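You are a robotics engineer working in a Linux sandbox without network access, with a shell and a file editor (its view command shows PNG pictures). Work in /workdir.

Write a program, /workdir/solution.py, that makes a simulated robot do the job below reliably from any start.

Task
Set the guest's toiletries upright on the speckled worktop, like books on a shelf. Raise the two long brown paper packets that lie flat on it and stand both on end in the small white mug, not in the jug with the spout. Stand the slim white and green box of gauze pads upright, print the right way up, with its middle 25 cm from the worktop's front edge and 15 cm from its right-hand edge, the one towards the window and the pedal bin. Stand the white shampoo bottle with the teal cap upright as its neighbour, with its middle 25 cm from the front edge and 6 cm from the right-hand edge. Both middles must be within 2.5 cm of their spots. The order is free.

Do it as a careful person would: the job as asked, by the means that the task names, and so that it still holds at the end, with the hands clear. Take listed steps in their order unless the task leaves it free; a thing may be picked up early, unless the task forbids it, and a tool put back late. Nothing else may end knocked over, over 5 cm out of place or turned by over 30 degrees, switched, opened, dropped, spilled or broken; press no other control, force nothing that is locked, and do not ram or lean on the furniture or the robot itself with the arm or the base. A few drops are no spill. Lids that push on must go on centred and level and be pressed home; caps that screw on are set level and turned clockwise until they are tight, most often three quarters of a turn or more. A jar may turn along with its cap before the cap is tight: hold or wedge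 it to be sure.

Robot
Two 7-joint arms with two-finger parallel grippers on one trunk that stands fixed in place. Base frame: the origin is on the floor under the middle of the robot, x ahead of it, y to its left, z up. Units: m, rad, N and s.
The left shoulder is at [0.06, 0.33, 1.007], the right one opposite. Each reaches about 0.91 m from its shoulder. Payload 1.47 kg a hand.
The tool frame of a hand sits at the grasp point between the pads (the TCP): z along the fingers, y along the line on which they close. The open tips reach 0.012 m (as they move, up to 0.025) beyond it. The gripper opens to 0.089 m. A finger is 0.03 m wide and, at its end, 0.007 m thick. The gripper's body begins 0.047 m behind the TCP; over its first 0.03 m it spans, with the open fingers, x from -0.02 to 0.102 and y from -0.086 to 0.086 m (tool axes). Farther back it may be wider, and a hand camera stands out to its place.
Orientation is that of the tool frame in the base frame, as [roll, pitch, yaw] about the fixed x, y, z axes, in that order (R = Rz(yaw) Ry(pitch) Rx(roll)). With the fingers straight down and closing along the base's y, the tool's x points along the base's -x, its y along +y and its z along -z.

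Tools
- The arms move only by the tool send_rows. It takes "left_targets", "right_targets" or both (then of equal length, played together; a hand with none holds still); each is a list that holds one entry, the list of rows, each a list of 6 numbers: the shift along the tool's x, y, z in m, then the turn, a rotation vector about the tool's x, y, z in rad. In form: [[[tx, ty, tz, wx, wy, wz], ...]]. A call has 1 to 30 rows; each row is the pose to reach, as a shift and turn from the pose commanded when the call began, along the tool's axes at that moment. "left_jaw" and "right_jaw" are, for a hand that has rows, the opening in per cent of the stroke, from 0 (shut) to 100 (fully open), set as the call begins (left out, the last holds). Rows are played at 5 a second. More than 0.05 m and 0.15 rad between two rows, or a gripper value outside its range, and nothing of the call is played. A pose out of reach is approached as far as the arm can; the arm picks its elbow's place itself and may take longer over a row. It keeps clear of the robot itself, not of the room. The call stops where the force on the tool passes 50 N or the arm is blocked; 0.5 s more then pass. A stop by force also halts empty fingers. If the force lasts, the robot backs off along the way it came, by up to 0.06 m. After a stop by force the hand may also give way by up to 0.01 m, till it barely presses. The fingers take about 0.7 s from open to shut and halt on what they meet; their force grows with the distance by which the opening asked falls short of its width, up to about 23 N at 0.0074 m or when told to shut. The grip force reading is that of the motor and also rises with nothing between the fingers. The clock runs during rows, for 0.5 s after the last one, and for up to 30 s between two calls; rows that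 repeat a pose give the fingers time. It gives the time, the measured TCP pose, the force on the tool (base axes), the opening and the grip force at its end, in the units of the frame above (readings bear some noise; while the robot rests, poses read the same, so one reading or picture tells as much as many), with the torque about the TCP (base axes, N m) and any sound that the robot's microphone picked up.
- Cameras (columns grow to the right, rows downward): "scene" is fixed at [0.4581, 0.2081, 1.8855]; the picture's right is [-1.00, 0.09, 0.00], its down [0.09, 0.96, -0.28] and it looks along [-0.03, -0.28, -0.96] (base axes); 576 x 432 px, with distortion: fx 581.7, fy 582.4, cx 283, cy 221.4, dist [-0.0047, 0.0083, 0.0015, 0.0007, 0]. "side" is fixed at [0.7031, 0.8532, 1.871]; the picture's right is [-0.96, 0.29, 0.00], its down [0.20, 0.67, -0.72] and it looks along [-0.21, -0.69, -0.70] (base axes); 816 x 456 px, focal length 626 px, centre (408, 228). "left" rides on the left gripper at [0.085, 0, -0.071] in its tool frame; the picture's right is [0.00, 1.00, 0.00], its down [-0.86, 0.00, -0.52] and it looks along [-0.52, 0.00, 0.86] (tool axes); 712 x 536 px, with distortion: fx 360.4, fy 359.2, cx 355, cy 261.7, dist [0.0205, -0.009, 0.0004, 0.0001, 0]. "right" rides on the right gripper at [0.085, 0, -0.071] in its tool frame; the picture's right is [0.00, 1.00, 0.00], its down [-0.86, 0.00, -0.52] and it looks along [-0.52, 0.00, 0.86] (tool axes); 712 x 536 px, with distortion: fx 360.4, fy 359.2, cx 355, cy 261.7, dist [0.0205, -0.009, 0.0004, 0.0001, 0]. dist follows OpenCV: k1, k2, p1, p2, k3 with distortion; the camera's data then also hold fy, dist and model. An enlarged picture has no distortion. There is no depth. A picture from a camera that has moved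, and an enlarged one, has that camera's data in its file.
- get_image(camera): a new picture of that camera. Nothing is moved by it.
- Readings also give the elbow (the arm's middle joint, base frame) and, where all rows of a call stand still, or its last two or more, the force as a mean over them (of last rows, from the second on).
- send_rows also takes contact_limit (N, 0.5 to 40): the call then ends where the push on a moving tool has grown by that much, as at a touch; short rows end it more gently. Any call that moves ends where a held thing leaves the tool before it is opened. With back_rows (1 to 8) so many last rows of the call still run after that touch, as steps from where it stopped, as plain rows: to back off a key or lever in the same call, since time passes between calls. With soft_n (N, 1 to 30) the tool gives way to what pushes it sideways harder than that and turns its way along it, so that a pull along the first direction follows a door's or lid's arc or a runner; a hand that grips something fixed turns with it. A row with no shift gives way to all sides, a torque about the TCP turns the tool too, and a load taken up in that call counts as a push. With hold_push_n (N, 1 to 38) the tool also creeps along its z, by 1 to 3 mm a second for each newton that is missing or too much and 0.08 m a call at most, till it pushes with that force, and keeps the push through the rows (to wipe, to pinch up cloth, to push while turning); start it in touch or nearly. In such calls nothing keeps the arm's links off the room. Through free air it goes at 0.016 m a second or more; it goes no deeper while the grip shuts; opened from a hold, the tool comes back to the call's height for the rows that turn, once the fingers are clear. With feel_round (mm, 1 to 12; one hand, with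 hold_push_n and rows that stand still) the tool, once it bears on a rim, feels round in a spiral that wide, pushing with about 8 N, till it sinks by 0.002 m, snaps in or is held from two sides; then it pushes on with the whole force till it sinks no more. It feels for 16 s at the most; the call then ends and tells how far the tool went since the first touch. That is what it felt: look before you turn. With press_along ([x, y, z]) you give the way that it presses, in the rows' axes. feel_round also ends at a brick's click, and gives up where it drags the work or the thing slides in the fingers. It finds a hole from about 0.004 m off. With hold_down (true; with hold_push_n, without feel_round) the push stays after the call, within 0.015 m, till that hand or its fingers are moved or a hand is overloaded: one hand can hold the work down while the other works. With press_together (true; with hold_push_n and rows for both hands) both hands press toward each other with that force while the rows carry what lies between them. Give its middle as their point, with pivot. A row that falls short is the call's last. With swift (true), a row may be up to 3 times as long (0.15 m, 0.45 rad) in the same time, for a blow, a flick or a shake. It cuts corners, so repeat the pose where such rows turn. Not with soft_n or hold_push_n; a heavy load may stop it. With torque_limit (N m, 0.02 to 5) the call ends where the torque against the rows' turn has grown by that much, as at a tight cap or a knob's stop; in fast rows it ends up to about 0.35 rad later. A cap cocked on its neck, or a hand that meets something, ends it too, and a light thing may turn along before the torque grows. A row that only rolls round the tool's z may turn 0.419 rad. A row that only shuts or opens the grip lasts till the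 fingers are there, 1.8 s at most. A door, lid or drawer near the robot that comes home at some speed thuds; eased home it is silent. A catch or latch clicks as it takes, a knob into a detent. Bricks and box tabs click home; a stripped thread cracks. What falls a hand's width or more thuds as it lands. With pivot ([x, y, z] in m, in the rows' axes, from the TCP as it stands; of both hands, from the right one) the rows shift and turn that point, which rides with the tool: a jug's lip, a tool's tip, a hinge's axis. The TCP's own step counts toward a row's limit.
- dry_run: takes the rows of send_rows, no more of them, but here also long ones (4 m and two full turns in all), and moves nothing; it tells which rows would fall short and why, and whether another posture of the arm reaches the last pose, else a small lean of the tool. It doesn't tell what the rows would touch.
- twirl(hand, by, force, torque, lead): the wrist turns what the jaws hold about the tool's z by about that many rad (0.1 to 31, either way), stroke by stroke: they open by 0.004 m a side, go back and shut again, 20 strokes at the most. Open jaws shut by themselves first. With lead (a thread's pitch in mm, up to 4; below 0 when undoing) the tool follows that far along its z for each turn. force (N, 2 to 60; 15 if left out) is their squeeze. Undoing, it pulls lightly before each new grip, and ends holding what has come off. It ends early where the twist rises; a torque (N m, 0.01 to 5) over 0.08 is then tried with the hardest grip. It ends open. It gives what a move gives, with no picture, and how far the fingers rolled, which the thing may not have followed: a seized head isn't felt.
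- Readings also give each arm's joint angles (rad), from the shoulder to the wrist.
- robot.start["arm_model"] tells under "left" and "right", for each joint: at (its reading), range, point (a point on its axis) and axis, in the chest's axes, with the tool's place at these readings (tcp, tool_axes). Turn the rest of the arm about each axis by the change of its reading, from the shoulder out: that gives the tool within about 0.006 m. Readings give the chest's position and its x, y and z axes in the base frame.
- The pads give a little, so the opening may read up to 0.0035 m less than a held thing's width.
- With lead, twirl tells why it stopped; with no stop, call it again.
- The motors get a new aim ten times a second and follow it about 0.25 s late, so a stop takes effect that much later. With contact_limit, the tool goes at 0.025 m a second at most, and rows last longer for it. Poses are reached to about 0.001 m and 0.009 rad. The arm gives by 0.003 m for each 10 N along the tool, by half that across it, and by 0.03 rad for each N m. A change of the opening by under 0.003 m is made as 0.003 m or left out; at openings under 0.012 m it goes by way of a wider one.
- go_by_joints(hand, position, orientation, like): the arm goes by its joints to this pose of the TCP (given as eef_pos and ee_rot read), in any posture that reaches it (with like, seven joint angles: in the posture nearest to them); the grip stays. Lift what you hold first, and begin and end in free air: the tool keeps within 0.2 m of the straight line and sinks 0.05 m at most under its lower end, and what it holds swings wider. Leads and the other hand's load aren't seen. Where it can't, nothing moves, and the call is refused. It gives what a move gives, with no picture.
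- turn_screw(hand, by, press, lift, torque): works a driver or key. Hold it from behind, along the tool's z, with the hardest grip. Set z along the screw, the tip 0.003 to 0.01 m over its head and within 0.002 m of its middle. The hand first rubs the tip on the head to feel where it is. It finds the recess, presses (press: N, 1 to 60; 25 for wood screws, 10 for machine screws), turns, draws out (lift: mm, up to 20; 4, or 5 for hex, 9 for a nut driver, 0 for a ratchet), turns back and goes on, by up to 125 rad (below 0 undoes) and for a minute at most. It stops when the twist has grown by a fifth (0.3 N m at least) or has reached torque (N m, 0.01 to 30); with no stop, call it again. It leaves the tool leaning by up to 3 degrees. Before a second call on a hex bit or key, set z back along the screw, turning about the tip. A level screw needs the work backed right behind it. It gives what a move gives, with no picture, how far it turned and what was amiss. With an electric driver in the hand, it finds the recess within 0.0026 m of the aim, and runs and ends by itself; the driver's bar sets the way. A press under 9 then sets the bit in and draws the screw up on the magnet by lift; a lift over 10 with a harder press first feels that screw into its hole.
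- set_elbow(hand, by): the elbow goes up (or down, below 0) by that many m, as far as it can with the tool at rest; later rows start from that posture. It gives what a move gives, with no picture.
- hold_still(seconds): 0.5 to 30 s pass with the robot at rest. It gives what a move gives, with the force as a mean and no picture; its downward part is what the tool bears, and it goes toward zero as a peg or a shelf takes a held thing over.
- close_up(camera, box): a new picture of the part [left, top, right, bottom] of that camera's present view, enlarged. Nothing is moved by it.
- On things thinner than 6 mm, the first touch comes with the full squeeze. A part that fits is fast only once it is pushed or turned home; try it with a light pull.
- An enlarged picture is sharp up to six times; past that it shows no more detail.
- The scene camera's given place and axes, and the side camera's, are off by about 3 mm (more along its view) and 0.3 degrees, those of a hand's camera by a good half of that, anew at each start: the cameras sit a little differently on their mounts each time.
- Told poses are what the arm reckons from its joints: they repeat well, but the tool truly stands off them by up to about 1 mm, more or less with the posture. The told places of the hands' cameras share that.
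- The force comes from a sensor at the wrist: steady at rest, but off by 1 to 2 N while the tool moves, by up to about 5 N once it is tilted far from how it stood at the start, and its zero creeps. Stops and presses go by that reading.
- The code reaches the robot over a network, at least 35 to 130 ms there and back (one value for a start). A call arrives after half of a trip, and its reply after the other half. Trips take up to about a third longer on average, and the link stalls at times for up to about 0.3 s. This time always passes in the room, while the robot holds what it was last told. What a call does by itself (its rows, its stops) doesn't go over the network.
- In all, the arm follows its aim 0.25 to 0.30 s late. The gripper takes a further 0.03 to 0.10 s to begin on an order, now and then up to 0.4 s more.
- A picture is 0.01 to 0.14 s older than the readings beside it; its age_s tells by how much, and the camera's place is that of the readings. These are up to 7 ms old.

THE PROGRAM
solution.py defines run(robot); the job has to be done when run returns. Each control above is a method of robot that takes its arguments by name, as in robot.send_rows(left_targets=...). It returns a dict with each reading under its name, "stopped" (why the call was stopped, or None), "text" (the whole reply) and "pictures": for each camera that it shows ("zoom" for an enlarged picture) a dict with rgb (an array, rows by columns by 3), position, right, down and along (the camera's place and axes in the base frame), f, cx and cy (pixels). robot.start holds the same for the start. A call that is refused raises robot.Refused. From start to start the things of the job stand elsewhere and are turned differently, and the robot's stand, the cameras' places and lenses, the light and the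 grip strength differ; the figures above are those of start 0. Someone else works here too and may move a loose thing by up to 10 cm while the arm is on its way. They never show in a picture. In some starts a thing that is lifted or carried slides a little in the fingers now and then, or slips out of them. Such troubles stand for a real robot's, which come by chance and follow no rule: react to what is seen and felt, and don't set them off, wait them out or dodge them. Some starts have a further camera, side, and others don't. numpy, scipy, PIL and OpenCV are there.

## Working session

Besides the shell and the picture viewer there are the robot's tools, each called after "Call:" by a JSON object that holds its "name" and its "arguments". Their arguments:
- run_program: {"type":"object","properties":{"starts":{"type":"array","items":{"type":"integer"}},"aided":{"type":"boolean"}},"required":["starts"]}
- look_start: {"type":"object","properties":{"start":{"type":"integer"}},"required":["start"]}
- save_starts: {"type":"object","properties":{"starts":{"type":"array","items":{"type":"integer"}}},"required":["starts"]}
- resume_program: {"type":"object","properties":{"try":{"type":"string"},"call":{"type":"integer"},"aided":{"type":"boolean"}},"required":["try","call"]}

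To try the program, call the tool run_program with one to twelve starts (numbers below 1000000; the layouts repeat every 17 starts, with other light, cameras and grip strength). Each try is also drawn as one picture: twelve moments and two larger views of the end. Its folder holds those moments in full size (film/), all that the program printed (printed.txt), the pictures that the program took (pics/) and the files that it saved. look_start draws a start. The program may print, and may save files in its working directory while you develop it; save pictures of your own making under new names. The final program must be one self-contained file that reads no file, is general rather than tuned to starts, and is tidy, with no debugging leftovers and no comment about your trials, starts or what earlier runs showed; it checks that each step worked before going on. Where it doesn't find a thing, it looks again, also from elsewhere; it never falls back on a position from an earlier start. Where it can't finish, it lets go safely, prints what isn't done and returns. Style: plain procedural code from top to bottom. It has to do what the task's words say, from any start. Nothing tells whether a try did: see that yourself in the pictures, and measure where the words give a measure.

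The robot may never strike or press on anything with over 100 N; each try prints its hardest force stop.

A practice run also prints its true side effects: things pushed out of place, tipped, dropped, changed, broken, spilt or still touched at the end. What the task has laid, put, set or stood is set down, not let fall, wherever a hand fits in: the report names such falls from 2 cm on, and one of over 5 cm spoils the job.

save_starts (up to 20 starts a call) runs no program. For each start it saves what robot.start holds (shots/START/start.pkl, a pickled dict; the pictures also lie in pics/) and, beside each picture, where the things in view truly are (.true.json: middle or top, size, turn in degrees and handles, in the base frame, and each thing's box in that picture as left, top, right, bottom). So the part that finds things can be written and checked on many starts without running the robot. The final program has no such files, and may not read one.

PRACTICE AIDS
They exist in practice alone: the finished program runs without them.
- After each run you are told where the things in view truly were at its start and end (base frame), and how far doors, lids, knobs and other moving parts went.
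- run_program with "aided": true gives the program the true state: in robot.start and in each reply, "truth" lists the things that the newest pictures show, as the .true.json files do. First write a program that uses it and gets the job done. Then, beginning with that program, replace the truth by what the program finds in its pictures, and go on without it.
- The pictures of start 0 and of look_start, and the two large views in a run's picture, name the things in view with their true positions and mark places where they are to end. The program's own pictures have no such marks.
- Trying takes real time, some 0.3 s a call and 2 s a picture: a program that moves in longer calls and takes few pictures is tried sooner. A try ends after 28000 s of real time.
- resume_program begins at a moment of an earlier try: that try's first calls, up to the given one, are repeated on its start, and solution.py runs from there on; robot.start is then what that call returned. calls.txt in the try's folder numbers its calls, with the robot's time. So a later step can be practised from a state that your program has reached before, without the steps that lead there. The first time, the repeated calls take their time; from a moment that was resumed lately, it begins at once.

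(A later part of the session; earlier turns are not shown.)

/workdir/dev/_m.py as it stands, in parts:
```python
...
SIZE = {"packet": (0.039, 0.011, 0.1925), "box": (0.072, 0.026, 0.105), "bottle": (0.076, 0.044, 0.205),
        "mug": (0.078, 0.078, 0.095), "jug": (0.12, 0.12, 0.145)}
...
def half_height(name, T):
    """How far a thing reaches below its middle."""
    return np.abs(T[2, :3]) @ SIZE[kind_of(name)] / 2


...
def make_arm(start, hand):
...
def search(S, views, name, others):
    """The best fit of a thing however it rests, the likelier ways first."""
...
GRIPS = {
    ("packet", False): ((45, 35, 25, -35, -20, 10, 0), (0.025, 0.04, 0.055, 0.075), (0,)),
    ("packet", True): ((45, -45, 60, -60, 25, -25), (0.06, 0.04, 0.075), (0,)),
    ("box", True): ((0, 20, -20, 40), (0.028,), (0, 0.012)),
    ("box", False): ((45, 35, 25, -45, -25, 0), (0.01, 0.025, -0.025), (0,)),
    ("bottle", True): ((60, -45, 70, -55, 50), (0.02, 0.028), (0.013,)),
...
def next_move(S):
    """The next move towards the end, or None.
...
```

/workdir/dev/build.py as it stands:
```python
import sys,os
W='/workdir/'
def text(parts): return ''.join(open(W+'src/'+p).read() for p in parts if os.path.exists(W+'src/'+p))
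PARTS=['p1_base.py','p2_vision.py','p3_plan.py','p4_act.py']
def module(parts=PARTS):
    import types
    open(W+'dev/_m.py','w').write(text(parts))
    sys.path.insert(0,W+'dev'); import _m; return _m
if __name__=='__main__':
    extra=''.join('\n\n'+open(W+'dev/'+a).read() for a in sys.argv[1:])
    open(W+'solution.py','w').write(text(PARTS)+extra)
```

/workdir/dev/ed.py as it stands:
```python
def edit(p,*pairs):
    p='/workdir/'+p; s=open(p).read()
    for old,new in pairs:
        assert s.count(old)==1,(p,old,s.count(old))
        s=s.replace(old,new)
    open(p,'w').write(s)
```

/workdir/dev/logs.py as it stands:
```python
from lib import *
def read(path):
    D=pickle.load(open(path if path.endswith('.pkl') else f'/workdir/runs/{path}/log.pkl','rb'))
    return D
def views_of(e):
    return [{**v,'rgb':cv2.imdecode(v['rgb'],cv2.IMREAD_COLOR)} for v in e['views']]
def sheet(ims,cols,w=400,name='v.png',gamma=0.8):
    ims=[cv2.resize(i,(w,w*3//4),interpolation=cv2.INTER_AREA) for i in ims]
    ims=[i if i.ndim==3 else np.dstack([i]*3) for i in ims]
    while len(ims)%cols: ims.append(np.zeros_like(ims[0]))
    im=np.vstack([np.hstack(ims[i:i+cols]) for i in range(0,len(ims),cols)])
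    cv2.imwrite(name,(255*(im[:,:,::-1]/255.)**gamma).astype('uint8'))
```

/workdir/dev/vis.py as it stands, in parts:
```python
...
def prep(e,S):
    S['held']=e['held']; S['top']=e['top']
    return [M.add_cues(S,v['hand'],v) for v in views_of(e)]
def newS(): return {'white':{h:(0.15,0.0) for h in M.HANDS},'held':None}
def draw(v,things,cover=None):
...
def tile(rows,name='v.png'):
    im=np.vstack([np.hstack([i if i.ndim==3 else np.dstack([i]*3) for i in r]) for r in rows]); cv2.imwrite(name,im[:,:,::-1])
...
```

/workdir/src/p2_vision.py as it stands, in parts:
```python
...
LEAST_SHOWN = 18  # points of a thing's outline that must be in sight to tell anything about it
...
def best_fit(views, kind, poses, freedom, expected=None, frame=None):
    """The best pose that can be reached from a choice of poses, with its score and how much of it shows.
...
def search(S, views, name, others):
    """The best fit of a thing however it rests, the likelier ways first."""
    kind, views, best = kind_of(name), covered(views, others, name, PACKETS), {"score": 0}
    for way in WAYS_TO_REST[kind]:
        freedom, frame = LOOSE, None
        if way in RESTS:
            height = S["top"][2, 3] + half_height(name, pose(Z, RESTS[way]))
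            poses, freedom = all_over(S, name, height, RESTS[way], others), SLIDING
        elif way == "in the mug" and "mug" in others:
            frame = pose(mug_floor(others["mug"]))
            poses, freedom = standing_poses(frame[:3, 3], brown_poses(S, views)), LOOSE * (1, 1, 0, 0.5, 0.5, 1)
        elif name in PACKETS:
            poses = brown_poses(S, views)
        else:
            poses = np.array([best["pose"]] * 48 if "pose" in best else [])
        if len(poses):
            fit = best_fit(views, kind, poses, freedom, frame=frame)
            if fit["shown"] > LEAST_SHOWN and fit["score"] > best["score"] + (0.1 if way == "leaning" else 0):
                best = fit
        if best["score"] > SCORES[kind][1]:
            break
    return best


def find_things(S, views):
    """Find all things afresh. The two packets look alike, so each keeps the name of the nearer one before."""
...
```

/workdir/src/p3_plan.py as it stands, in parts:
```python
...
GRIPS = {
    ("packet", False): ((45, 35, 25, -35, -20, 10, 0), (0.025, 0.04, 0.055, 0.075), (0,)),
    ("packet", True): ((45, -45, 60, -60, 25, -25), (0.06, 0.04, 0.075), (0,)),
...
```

View /tmp/a.png

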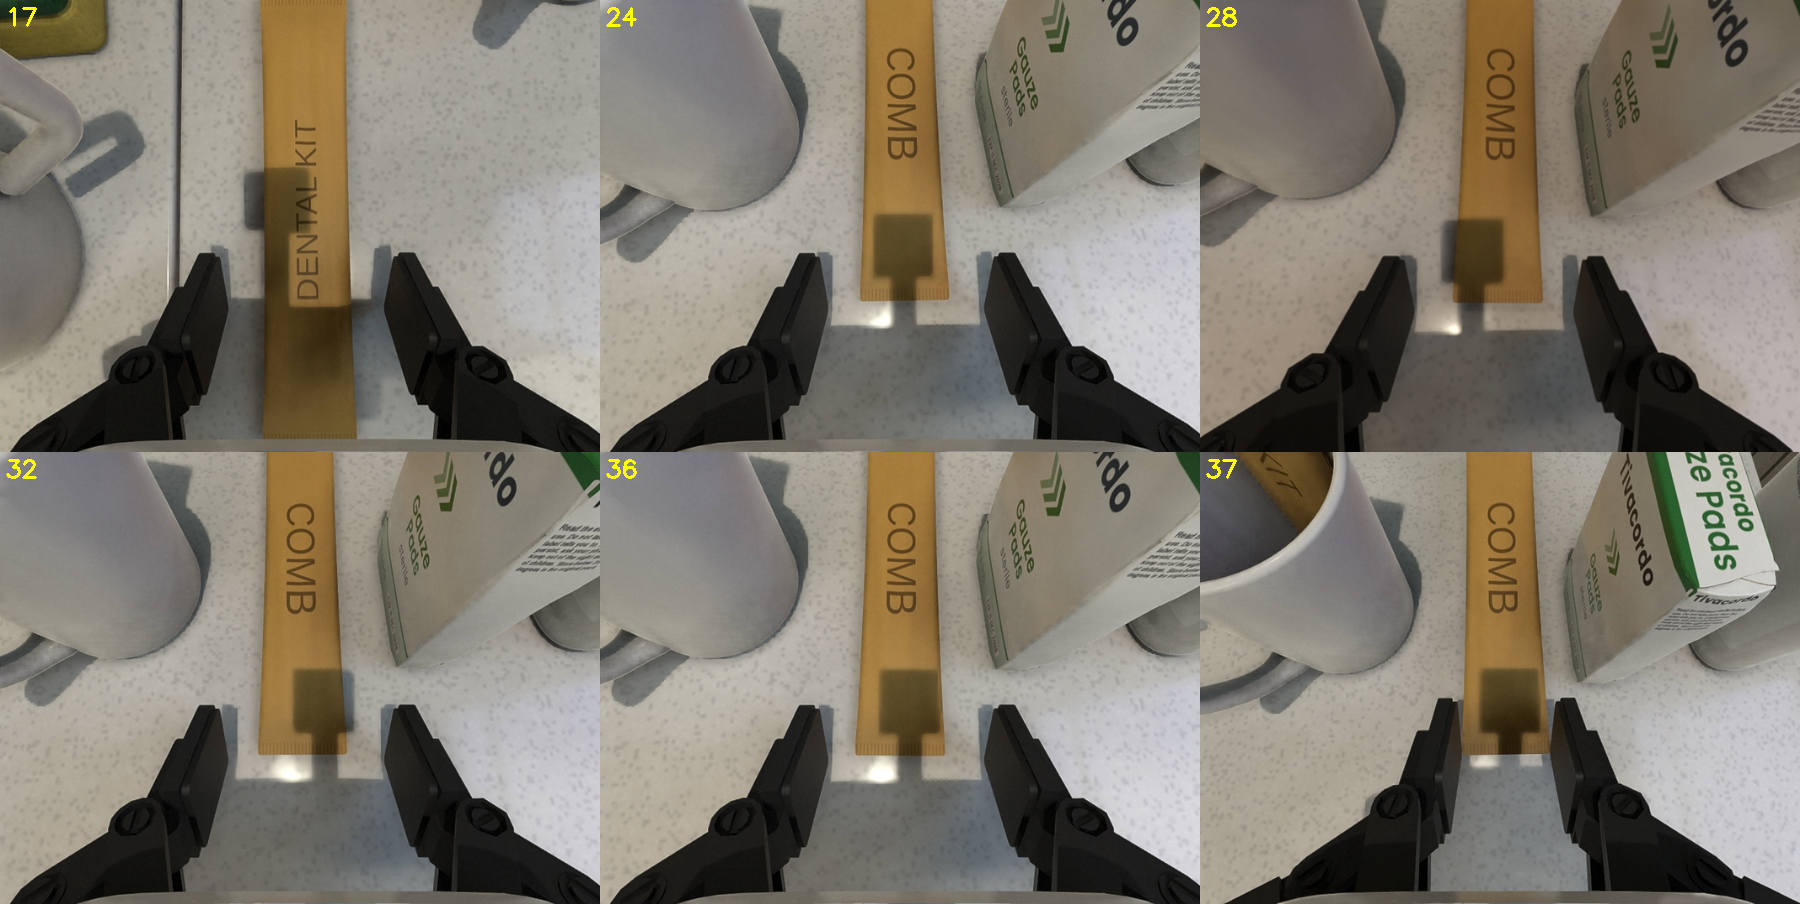

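```bash
cd /workdir/dev; export OMP_NUM_THREADS=1; cat vis.py; cat > w22.py <<'EOF'
from vis import *
import glob
# how far resting things' fits reach under the worktop, over all logged surveys
for f in sorted(glob.glob('/workdir/runs/0*/log.pkl')):
    D=read(f); o=[]
    for i,e in enumerate(D['log']):
        if e['search'] and 'after' in e:
            for n,T in e['after'].items():
                b=T[2,3]-M.half_height(n,T)-0.77
                if b<-0.003: o.append('%d:%s %.0f'%(i,n,1000*b))
    if o: print(f.split('/')[-2],o)
EOF
python w22.py
```

```text
import build; M=build.module()
from logs import *
import glob,time,sys
np.set_printoptions(precision=3,suppress=True,linewidth=200)
def prep(e,S):
    S['held']=e['held']; S['top']=e['top']
    return [M.add_cues(S,v['hand'],v) for v in views_of(e)]
def newS(): return {'white':{h:(0.15,0.0) for h in M.HANDS},'held':None}
def draw(v,things,cover=None):
    im=v['rgb'].copy()
    for n,T in things.items():
        vv=M.covered([v],things,n)[0]; E,C=M.LOOKS[M.kind_of(n)]
        sf=np.linalg.inv(v['pose'])@T[None]; eye=M.local(T,v['pose'][:3,3])
        one=((eye-E[:,:3])*E[:,6:9]).sum(1)>0; oth=((eye-E[:,:3])*E[:,9:12]).sum(1)>0
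        _,pt,px,_=M.visible(vv,sf,E[:,:3],((one^oth)|(one&(E[:,12]>0)))[None])
        for p in px: cv2.circle(im,tuple(np.rint(p).astype(int)),1,(255,0,0),-1)
    if cover: 
        c=M.cover(v,{},()); im[(c<9)&(cv2.dilate(c,np.ones((3,3)))>=9)]=(255,255,0)
    return im
def err(n,A,B):
    k=M.kind_of(n); F=M.HALF_TURNS[:{'packet':4,'box':2,'bottle':2}.get(k,1)]
    return 1000*np.linalg.norm(A[:3,3]-B[:3,3]),np.degrees(min(M.apart(A@f,B)[1] for f in F))
RUNS=['007_start0','007_start5']+[f'008_start{s}' for s in (18,20,21,26,27,28,29,31)]
NAMES={'comb packet': 'packet 1', 'dental kit packet': 'packet 2', 'mug': 'mug', 'box of gauze pads': 'box', 'shampoo bottle': 'bottle', 'white jug': 'jug'}
def true_pose(n,t):
    c=np.array(t['centre'],float); R=M.turn(np.radians(t['yaw'])*M.Z)
    if n.startswith('packet'): R=R@M.turn(-np.pi/2*M.X)
    if n=='mug': c=c-0.019*R[:,0]
    if n=='jug': c=c-0.0205*R[:,0]
    if n=='bottle': c=c+0.005*M.Z
    return M.pose(c,R)
def truths(L):
    cur={}; out=[]
    for e in L:
        for v in e['views']:
            for t in v['truth'] or []:
                if t['name'] in NAMES and t['centre'][2]>0.6 and t['centre'][2]<1.3: cur[NAMES[t['name']]]=t
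        out.append(dict(cur))
    return out
def crop(v,T,im,r=0.085,n=220):
    p,d=M.project(v,T[:3,3][None]); h=r*v['f']/d[0]; A=np.array([[n/2/h,0,n/2-p[0,0]*n/2/h],[0,n/2/h,n/2-p[0,1]*n/2/h]])
    return cv2.warpAffine(im,A,(n,n),flags=cv2.INTER_CUBIC)
def tile(rows,name='v.png'):
    im=np.vstack([np.hstack([i if i.ndim==3 else np.dstack([i]*3) for i in r]) for r in rows]); cv2.imwrite(name,im[:,:,::-1])
u8=lambda a:(np.clip(a,0,1)*255).astype('uint8')Traceback (most recent call last):
  File "/workdir/dev/w22.py", line 6, in <module>
    for i,e in enumerate(D['log']):
                         ~^^^^^^^
TypeError: list indices must be integers or slices, not str
```

```bash
cd /workdir/dev; export OMP_NUM_THREADS=1; sed -i "s#runs/0\*/log#runs/0[12][3-9]*/log#" w22.py; python w22.py; cat > w23.py <<'EOF'
from vis import *
D=read('/workdir/runs/026_start130/log.pkl')
S=newS()
for i in (0,14,21):
    e=D['log'][i]; views=prep(e,S)
    bf=M.best_fit
    def spy(*a,**k):
        r=bf(*a,**k); print('   fit',a[1],r['pose'][:3,3],'%.2f %d'%(r['score'],r['shown']),r['pose'][2,:3]); return r
    M.best_fit=spy
    oth={n:T for n,T in e['after'].items() if n!='packet 2'}
    print(i,e['search'],e['after']['packet 2'][:3,3]); M.search(S,views,'packet 2',oth); M.best_fit=bf
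tile([[cv2.resize(draw(v,e['after']),(712,536)) for v in views[k:k+2]] for k in (0,2)],'/tmp/a.png')
EOF
python w23.py
```

```text
015_start51 ['25:packet 2 -31']
026_start130 ['0:packet 2 -9', '7:packet 2 -9', '14:packet 2 -15', '21:packet 2 -16', '25:packet 2 -13', '29:packet 2 -15', '33:packet 2 -16']
0 True [ 0.555 -0.054  0.768]
   fit packet [ 0.551 -0.055  0.776] 0.67 134 [ 0. -1.  0.]
   fit packet [ 0.555 -0.054  0.768] 0.80 132 [-0.024 -1.    -0.01 ]
14 True [ 0.556 -0.055  0.764]
   fit packet [ 0.553 -0.052  0.776] 0.64 102 [ 0. -1.  0.]
   fit packet [ 0.556 -0.055  0.764] 0.75 98 [ 0.113  0.994 -0.009]
21 True [ 0.555 -0.054  0.766]
   fit packet [ 0.554 -0.054  0.776] 0.64 87 [ 0. -1.  0.]
   fit packet [ 0.555 -0.054  0.766] 0.79 85 [-0.035 -0.998  0.057]
```

View /tmp/a.png

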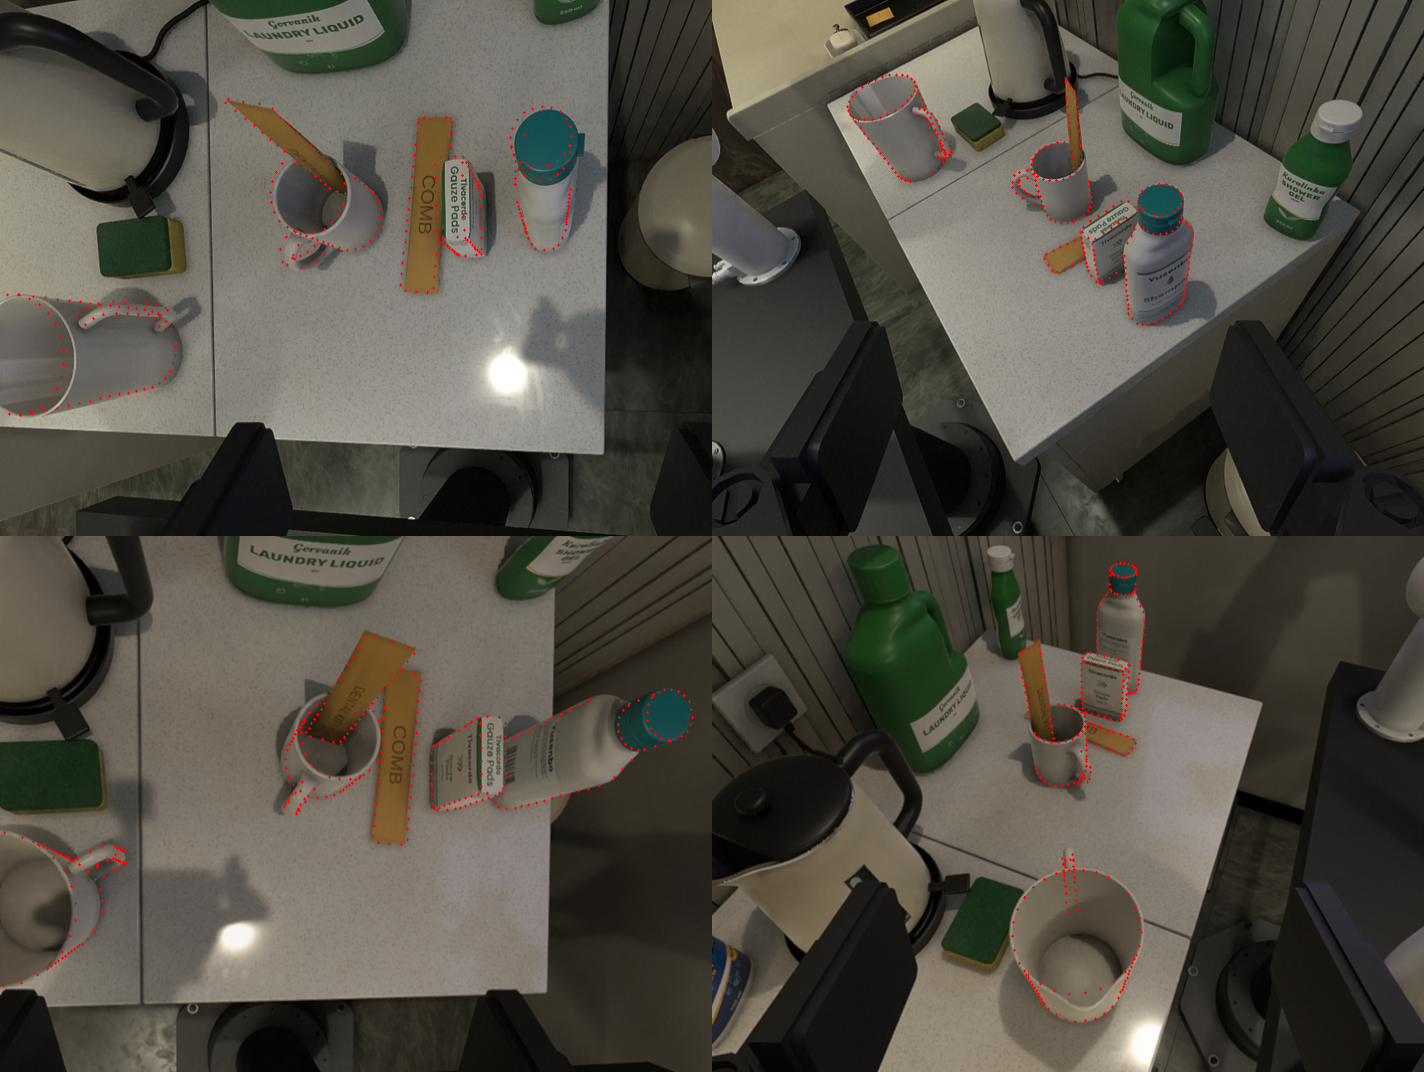

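```bash
cd /workdir/dev; export OMP_NUM_THREADS=1 OPENBLAS_NUM_THREADS=1; python - <<'EOF'
from ed import edit
edit('src/p2_vision.py',
('''        if len(poses):
            fit = best_fit(views, kind, poses, freedom, frame=frame)
            if fit["shown"] > LEAST_SHOWN and fit["score"] > best["score"] + (0.1 if way == "leaning" else 0):
                best = fit
''','''        if not len(poses):
            continue
        fit = best_fit(views, kind, poses, freedom, frame=frame)
        if way == "leaning" and fit["pose"][2, 3] < S["top"][2, 3] + SIZE[kind][1] / 2 + 0.002:
            continue  # what leans on something is higher than it would lie
        if fit["shown"] > LEAST_SHOWN and fit["score"] > best["score"] + (0.1 if way == "leaning" else 0):
            best = fit
'''))
EOF
cat > w24.py <<'EOF'
from vis import *
D=read('/workdir/runs/026_start130/log.pkl')
S=newS()
for i in (0,21,25):
    e=D['log'][i]; views=prep(e,S)
    S.update({'now':e['now'],'arm':{h:M.make_arm(D['start'],h) for h in M.HANDS},'things':dict(e['things']),'tries':dict.fromkeys(M.TO_DO,0),'aside':[],'fell':dict.fromkeys(M.TO_DO,False)})
    M.find_things(S,views); print(i,{n:S['things'][n][:3,3] for n in M.PACKETS})
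    if i:
      for offs in ((0.025,0.04,0.055,0.075),(0.025,0.04,0.055,0.07),(0.025,0.04,0.055,0.065)):
        g=M.GRIPS['packet',False]; M.GRIPS['packet',False]=(g[0],offs,g[2])
        t=time.time(); p=M.next_move(S); g=p['grasp']; tool=g['thing']@g['on']
        print('  ',offs,p['name'],p['hand'],p['spare'],g['on'][:3,3],'tilt %.0f'%np.degrees(np.arccos(-tool[2,2])),'%.0fs'%(time.time()-t))
EOF
python w24.py
```

```text
0 {'packet 1': array([0.412, 0.163, 0.776]), 'packet 2': array([ 0.551, -0.055,  0.776])}
21 {'packet 1': array([0.576, 0.03 , 0.871]), 'packet 2': array([ 0.554, -0.054,  0.776])}
   (0.025, 0.04, 0.055, 0.075) packet 2 right False [ 0.    -0.023  0.098] tilt 45 0s
   (0.025, 0.04, 0.055, 0.07) packet 2 right False [ 0.    -0.023  0.093] tilt 45 0s
   (0.025, 0.04, 0.055, 0.065) packet 2 right False [ 0.    -0.023  0.088] tilt 45 1s
25 {'packet 1': array([0.575, 0.029, 0.871]), 'packet 2': array([ 0.556, -0.054,  0.776])}
   (0.025, 0.04, 0.055, 0.075) packet 2 right False [-0.    -0.023  0.098] tilt 45 0s
   (0.025, 0.04, 0.055, 0.07) packet 2 right False [-0.    -0.023  0.093] tilt 45 0s
   (0.025, 0.04, 0.055, 0.065) packet 2 right False [-0.    -0.023  0.088] tilt 45 1s
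```

```bash
cd /workdir/dev; python - <<'EOF'
from ed import edit
edit('src/p3_plan.py',('(0.025, 0.04, 0.055, 0.075), (0,))','(0.025, 0.04, 0.055, 0.07), (0,))'))
EOF
for f in t10 t11 t12 t13; do echo "== $f"; cat $f.py | cut -c1-200; done
```

```text
== t10
from t8 import *
# mode: lay box or bottle down at a random place between start and spot, or move one thing by up to 10 cm
mode=sys.argv[1]
for seed in map(int,sys.argv[2:]):
    rng=np.random.default_rng(seed); S=state(M,seed%17); to_posts(S); th=S['things']
    if mode in('box','bottle'):
        name=mode
        if mode=='bottle' and rng.random()<0.7:
            T=M.pose(M.spot_of(S,'box'))
            if M.gap_along(T,M.thing_spheres('box'),M.obstacles(S,'box'))>0.005: th['box']=T
        while True:
            p=th[name][:3,3]+(M.spot_of(S,name)-th[name][:3,3])*rng.random(); a=rng.uniform(0,2*np.pi); R=M.turn(a*M.Z)@M.RESTS['flat']
            T=M.pose(p+R[:,2]*M.SIZE[name][2]/2+rng.normal(size=3)*0.01,R); T=M.at_height(T,0.77+M.half_height(name,T))
            if M.gap_along(T,M.thing_spheres(name),M.obstacles(S,name))>0.0 and M.local(S['top'],T[:3,3])[:2].min()>0.02: break
    else:
        name=rng.choice(['box','bottle','packet 1','packet 2','mug','mug'])
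        while True:
            T=M.pose(th[name][:3,3]+rng.uniform(0.05,0.1)*M.heading(np.array(rng.uniform(0,6.3))),M.turn(rng.uniform(-.5,.5)*M.Z)@th[name][:3,:3])
            uv=M.local(S['top'],M.apply(T,M.thing_spheres(name)[:,:3]))[:,:2]
            if M.gap_along(T,M.thing_spheres(name),M.obstacles(S,name))>0.01 and uv.min()>0.02 and uv[:,1].max()<0.46: break
    th[name]=T; t=time.time()
    ok,out=solve(S); ok or pickle.dump(S,open(f'fail_{mode}{seed}.pkl','wb')); print(seed,name,M.local(S['top'],T[:3,3])[:2],'%.0f'%np.degrees(np.arctan2(T[1,2],T[0,2])),ok,[o.split(':')[0]+('*' if 'P
== t11
from t8 import *
ims=[]
for f in sys.argv[1:]:
    S=pickle.load(open(f'fail_{f}.pkl','rb')); im=np.full((420,420,3),255,np.uint8)
    P=lambda p:(np.c_[330-600*M.local(S['top'],p)[:,1]*1+30,380-600*M.local(S['top'],p)[:,0]]).astype(np.int32)
    def sol(T,s,c):
        r=M.ring((s[1]-s[0])/2,(s[3]-s[2])/2,s[6],0,16)+((s[0]+s[1])/2,(s[2]+s[3])/2,0)
        cv2.polylines(im,[cv2.convexHull(P(M.apply(T,np.vstack([r+s[4]*M.Z,r+s[5]*M.Z]))))],True,c,1)
    for s in M.FURNITURE+M.KEEP_OUT[:4]: sol(S['top'],s,(150,150,150))
    for n,T in S['things'].items():
        for s in M.SOLIDS[M.kind_of(n)]: sol(T,s,(0,150,0) if n not in M.TO_DO or M.is_done(S,n) else (0,0,255))
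        cv2.circle(im,tuple(map(int,P(M.apply(T,[(0,0,0.05)]))[0])),2,(0,0,0),-1)
    cv2.putText(im,f,(5,15),0,0.5,(0,0,0)); ims.append(im)
    for name in [n for n in M.TO_DO if not M.is_done(S,n)]:
        G=list(M.grasps(S,name)); ok=[g for g in G if M.hand_fits(S,name,g['thing'],M.through(M.way_out(S,g['thing']@g['on'],g['stands']),0.015),M.open_width(name,g),0.004)]
        reach=[g for g in ok if any(M.arm_trail(S,h,q,M.through(c)) is not None for c in [M.way_out(S,g['thing']@g['on'],g['stands'])] for h in M.HANDS for q in M.postures(S['arm'][h],c[0]))]
        print(f,name,'grasps',len(G),'fit',len(ok),'reach',len(reach),'spare',len(M.spare_places(S,name)))
while len(ims)%3: ims.append(ims[0]*0)
cv2.imwrite('v.png',np.vstack([np.hstack(ims[i:i+3]) for i in range(0,len(ims),3)]))
== t12
from t8 import *
for seed in map(int,sys.argv[1:]):
    rng=np.random.default_rng(seed); S=state(M,seed%17); to_posts(S); th=S['things']; when=rng.integers(4)
    def meddle(S,p,k):
        if k!=when: return False
        name='mug' if p['name'] in M.PACKETS and rng.random()<0.25 and not any(M.in_mug(S,n) for n in M.PACKETS) else p['name']
        for _ in range(999):
            T=M.pose(th[name][:3,3]+rng.uniform(0.05,0.1)*M.heading(np.array(rng.uniform(0,6.3))),M.turn(rng.uniform(-.5,.5)*M.Z)@th[name][:3,:3])
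            uv=M.local(S['top'],M.apply(T,M.thing_spheres(name)[:,:3]))[:,:2]
            if M.gap_along(T,M.thing_spheres(name),M.obstacles(S,name))>0.008 and uv.min()>0.02 and uv[:,1].max()<0.46: th[name]=T; break
        return True
    t=time.time(); ok,out=solve(S,meddle); ok or pickle.dump(S,open(f'fail_move{seed}.pkl','wb'))
    print(seed,ok,[o.split(':')[0].replace('packet ','p')+('*' if 'PARK' in o else '') for o in out],'%.0fs'%(time.time()-t),flush=True)
== t13
from t8 import *
f,name=sys.argv[1:3]; S=pickle.load(open(f'fail_{f}.pkl','rb')); margin=0.004
places=[(c,p) for c,p in M.spare_places(S,name) if M.place_fits(S,name,p,margin)]
print(len(places),M.local(S['top'],S['things'][name][:3,3]),[(M.local(S['top'],p[:3,3])[:2],p[:2,2]) for c,p in places[:3]])
for g in M.grasps(S,name):
    T=g['thing']@g['on']; corners=M.way_out(S,T,g['stands']); path=M.through(corners,0.015); op=M.open_width(name,g)
    o=f"c{g['cost']:.2f} z{T[:3,2]} x{T[2,0]:.1f}"
    if M.hand_fits(S,name,g['thing'],path,op,margin):
        fits=[p for c,p in places if M.release_fits(S,name,g,p,margin)]
        o+=f' fits {len(fits)}'
        for h in M.HANDS:
            o+=' '+h+':'
            for q in M.postures(S['arm'][h],corners[0]):
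                tr=M.follow(S['arm'][h],q,M.through(corners))
                if tr is None: o+='F'; continue
                if M.arm_trail(S,h,q,M.through(corners)) is None: o+='A'; continue
                if M.free_gap(S,h,[q,q])<0.02: o+='H'; continue
                o+='+' if M.choose_place(S,h,name,g,g['thing'],tr[-1],places,margin,3) else 'P'
        if fits: o+=' carry '+str([int(M.carry_fits(S,name,p,g['on'],g['width'],margin)) for p in M.carry_paths(S,name,g['thing'],fits[0],g['on'],False)][::5])
        print(o)
```

```bash
cd /workdir/dev; export OMP_NUM_THREADS=1 OPENBLAS_NUM_THREADS=1; python -c "import build; build.module()"; (timeout 560 python t12.py $(seq 100 2 166) > /tmp/m0.txt 2>&1 &); sleep 3; timeout 560 python t12.py $(seq 101 2 167) > /tmp/m1.txt 2>&1; sleep 10; cat /tmp/m0.txt /tmp/m1.txt | grep -c True; cat /tmp/m0.txt /tmp/m1.txt | grep -v True; cat /tmp/m0.txt /tmp/m1.txt | grep '\*'
```

```text
68
/workdir/dev/t8.py:9: RuntimeWarning: invalid value encountered in arccos
  az=lambda T: np.degrees(np.arctan2(T[1,2],T[0,2])); tl=lambda T: np.degrees(np.arccos(-T[2,2]))*(1 if T[2,0]>=0 else -1)
146 True ['box', 'p1', 'bottle', 'p2 MOVED', 'p2*', 'p2'] 2s
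  az=lambda T: np.degrees(np.arctan2(T[1,2],T[0,2])); tl=lambda T: np.degrees(np.arccos(-T[2,2]))*(1 if T[2,0]>=0 else -1)
```

```bash
cd /workdir/dev; export OMP_NUM_THREADS=1 OPENBLAS_NUM_THREADS=1; (timeout 500 python t10.py bottle $(seq 200 216) > /tmp/m0.txt 2>/dev/null &); sleep 3; timeout 500 python t10.py box $(seq 200 216) > /tmp/m1.txt 2>/dev/null; while pgrep -f t10.py >/dev/null; do sleep 3; done; cut -c1-170 /tmp/m0.txt /tmp/m1.txt; python build.py; cd ..; awk 'length>120' solution.py | wc -l; tail -3 solution.py
```

```text
200 bottle [0.13 0.17] 106 True ['bottle', 'packet 1', 'packet 2'] 1s
201 bottle [0.08 0.06] -171 True ['box', 'bottle', 'packet 1', 'packet 2'] 2s
202 bottle [0.27 0.03] -18 True ['bottle', 'packet 1', 'packet 2'] 2s
203 bottle [0.27 0.04] -4 True ['box', 'packet 1', 'packet 2', 'bottle'] 1s
204 bottle [0.05 0.1 ] 153 True ['bottle', 'packet 1', 'packet 2'] 1s
205 bottle [0.09 0.04] 179 True ['bottle', 'packet 1', 'box', 'packet 2'] 1s
206 bottle [0.31 0.14] 40 True ['bottle', 'box', 'packet 1', 'packet 2'] 1s
207 bottle [0.11 0.07] -167 True ['box', 'bottle', 'packet 1', 'packet 2'] 0s
208 bottle [0.29 0.13] 44 True ['packet 1', 'bottle', 'box', 'packet 2'] 1s
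209 bottle [0.29 0.03] -23 True ['bottle', 'packet 1', 'packet 2'] 1s
210 bottle [0.32 0.14] 44 True ['bottle', 'box', 'packet 1', 'packet 2'] 2s
211 bottle [0.13 0.05] 0 True ['bottle', 'packet 1', 'packet 2'] 1s
212 bottle [0.13 0.13] 139 True ['packet 1', 'packet 2', 'bottle'] 9s
213 bottle [0.07 0.04] -164 True ['bottle', 'packet 1', 'packet 2'] 1s
214 bottle [0.07 0.18] 102 True ['packet 1', 'bottle', 'packet 2'] 1s
215 bottle [0.04 0.19] 88 True ['box', 'bottle', 'packet 2', 'packet 1'] 2s
216 bottle [0.08 0.1 ] 156 True ['bottle', 'packet 1', 'box', 'packet 2'] 1s
200 box [0.24 0.13] -31 True ['box', 'bottle', 'packet 1', 'packet 2'] 1s
201 box [0.07 0.18] 122 True ['bottle', 'packet 1', 'box', 'packet 2'] 9s
202 box [0.13 0.1 ] -110 True ['packet 1', 'packet 2', 'bottle', 'box'] 35s
203 box [0.25 0.1 ] -47 True ['packet 1', 'packet 2', 'box', 'bottle'] 9s
204 box [0.26 0.17] 22 True ['box', 'bottle', 'packet 1', 'packet 2'] 1s
205 box [0.13 0.18] -103 True ['bottle', 'packet 2', 'packet 1', 'box'] 5s
206 box [0.23 0.21] 73 True ['bottle', 'packet 1', 'packet 2', 'box*', 'box'] 14s
207 box [0.28 0.15] -24 True ['bottle', 'packet 1', 'packet 2', 'box*', 'box'] 16s
208 box [0.21 0.24] 58 True ['bottle', 'packet 1', 'packet 2', 'box'] 17s
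209 box [0.18 0.17] -60 True ['bottle', 'packet 1', 'packet 2', 'box*', 'box'] 25s
210 box [0.26 0.15] -24 True ['bottle', 'packet 1', 'packet 2', 'box*', 'box'] 17s
211 box [0.11 0.1 ] -134 True ['packet 1', 'packet 2', 'bottle', 'box'] 31s
212 box [0.23 0.1 ] -85 True ['packet 1', 'packet 2', 'bottle*', 'box', 'bottle'] 2s
213 box [0.25 0.15] -16 True ['box', 'bottle', 'packet 1', 'packet 2'] 2s
214 box [0.24 0.23] 77 True ['packet 1', 'bottle', 'packet 2', 'box*', 'box'] 17s
215 box [0.17 0.06] -43 True ['box', 'bottle', 'packet 2', 'packet 1'] 3s
216 box [0.3  0.16] -7 True ['bottle', 'packet 1', 'packet 2', 'box*', 'box'] 10s
0
        elif not left or stuck > 2:
            break
    print("Not done: " + ", ".join(left) if left else "Both packets stand in the mug, box and bottle on their spots.")
```

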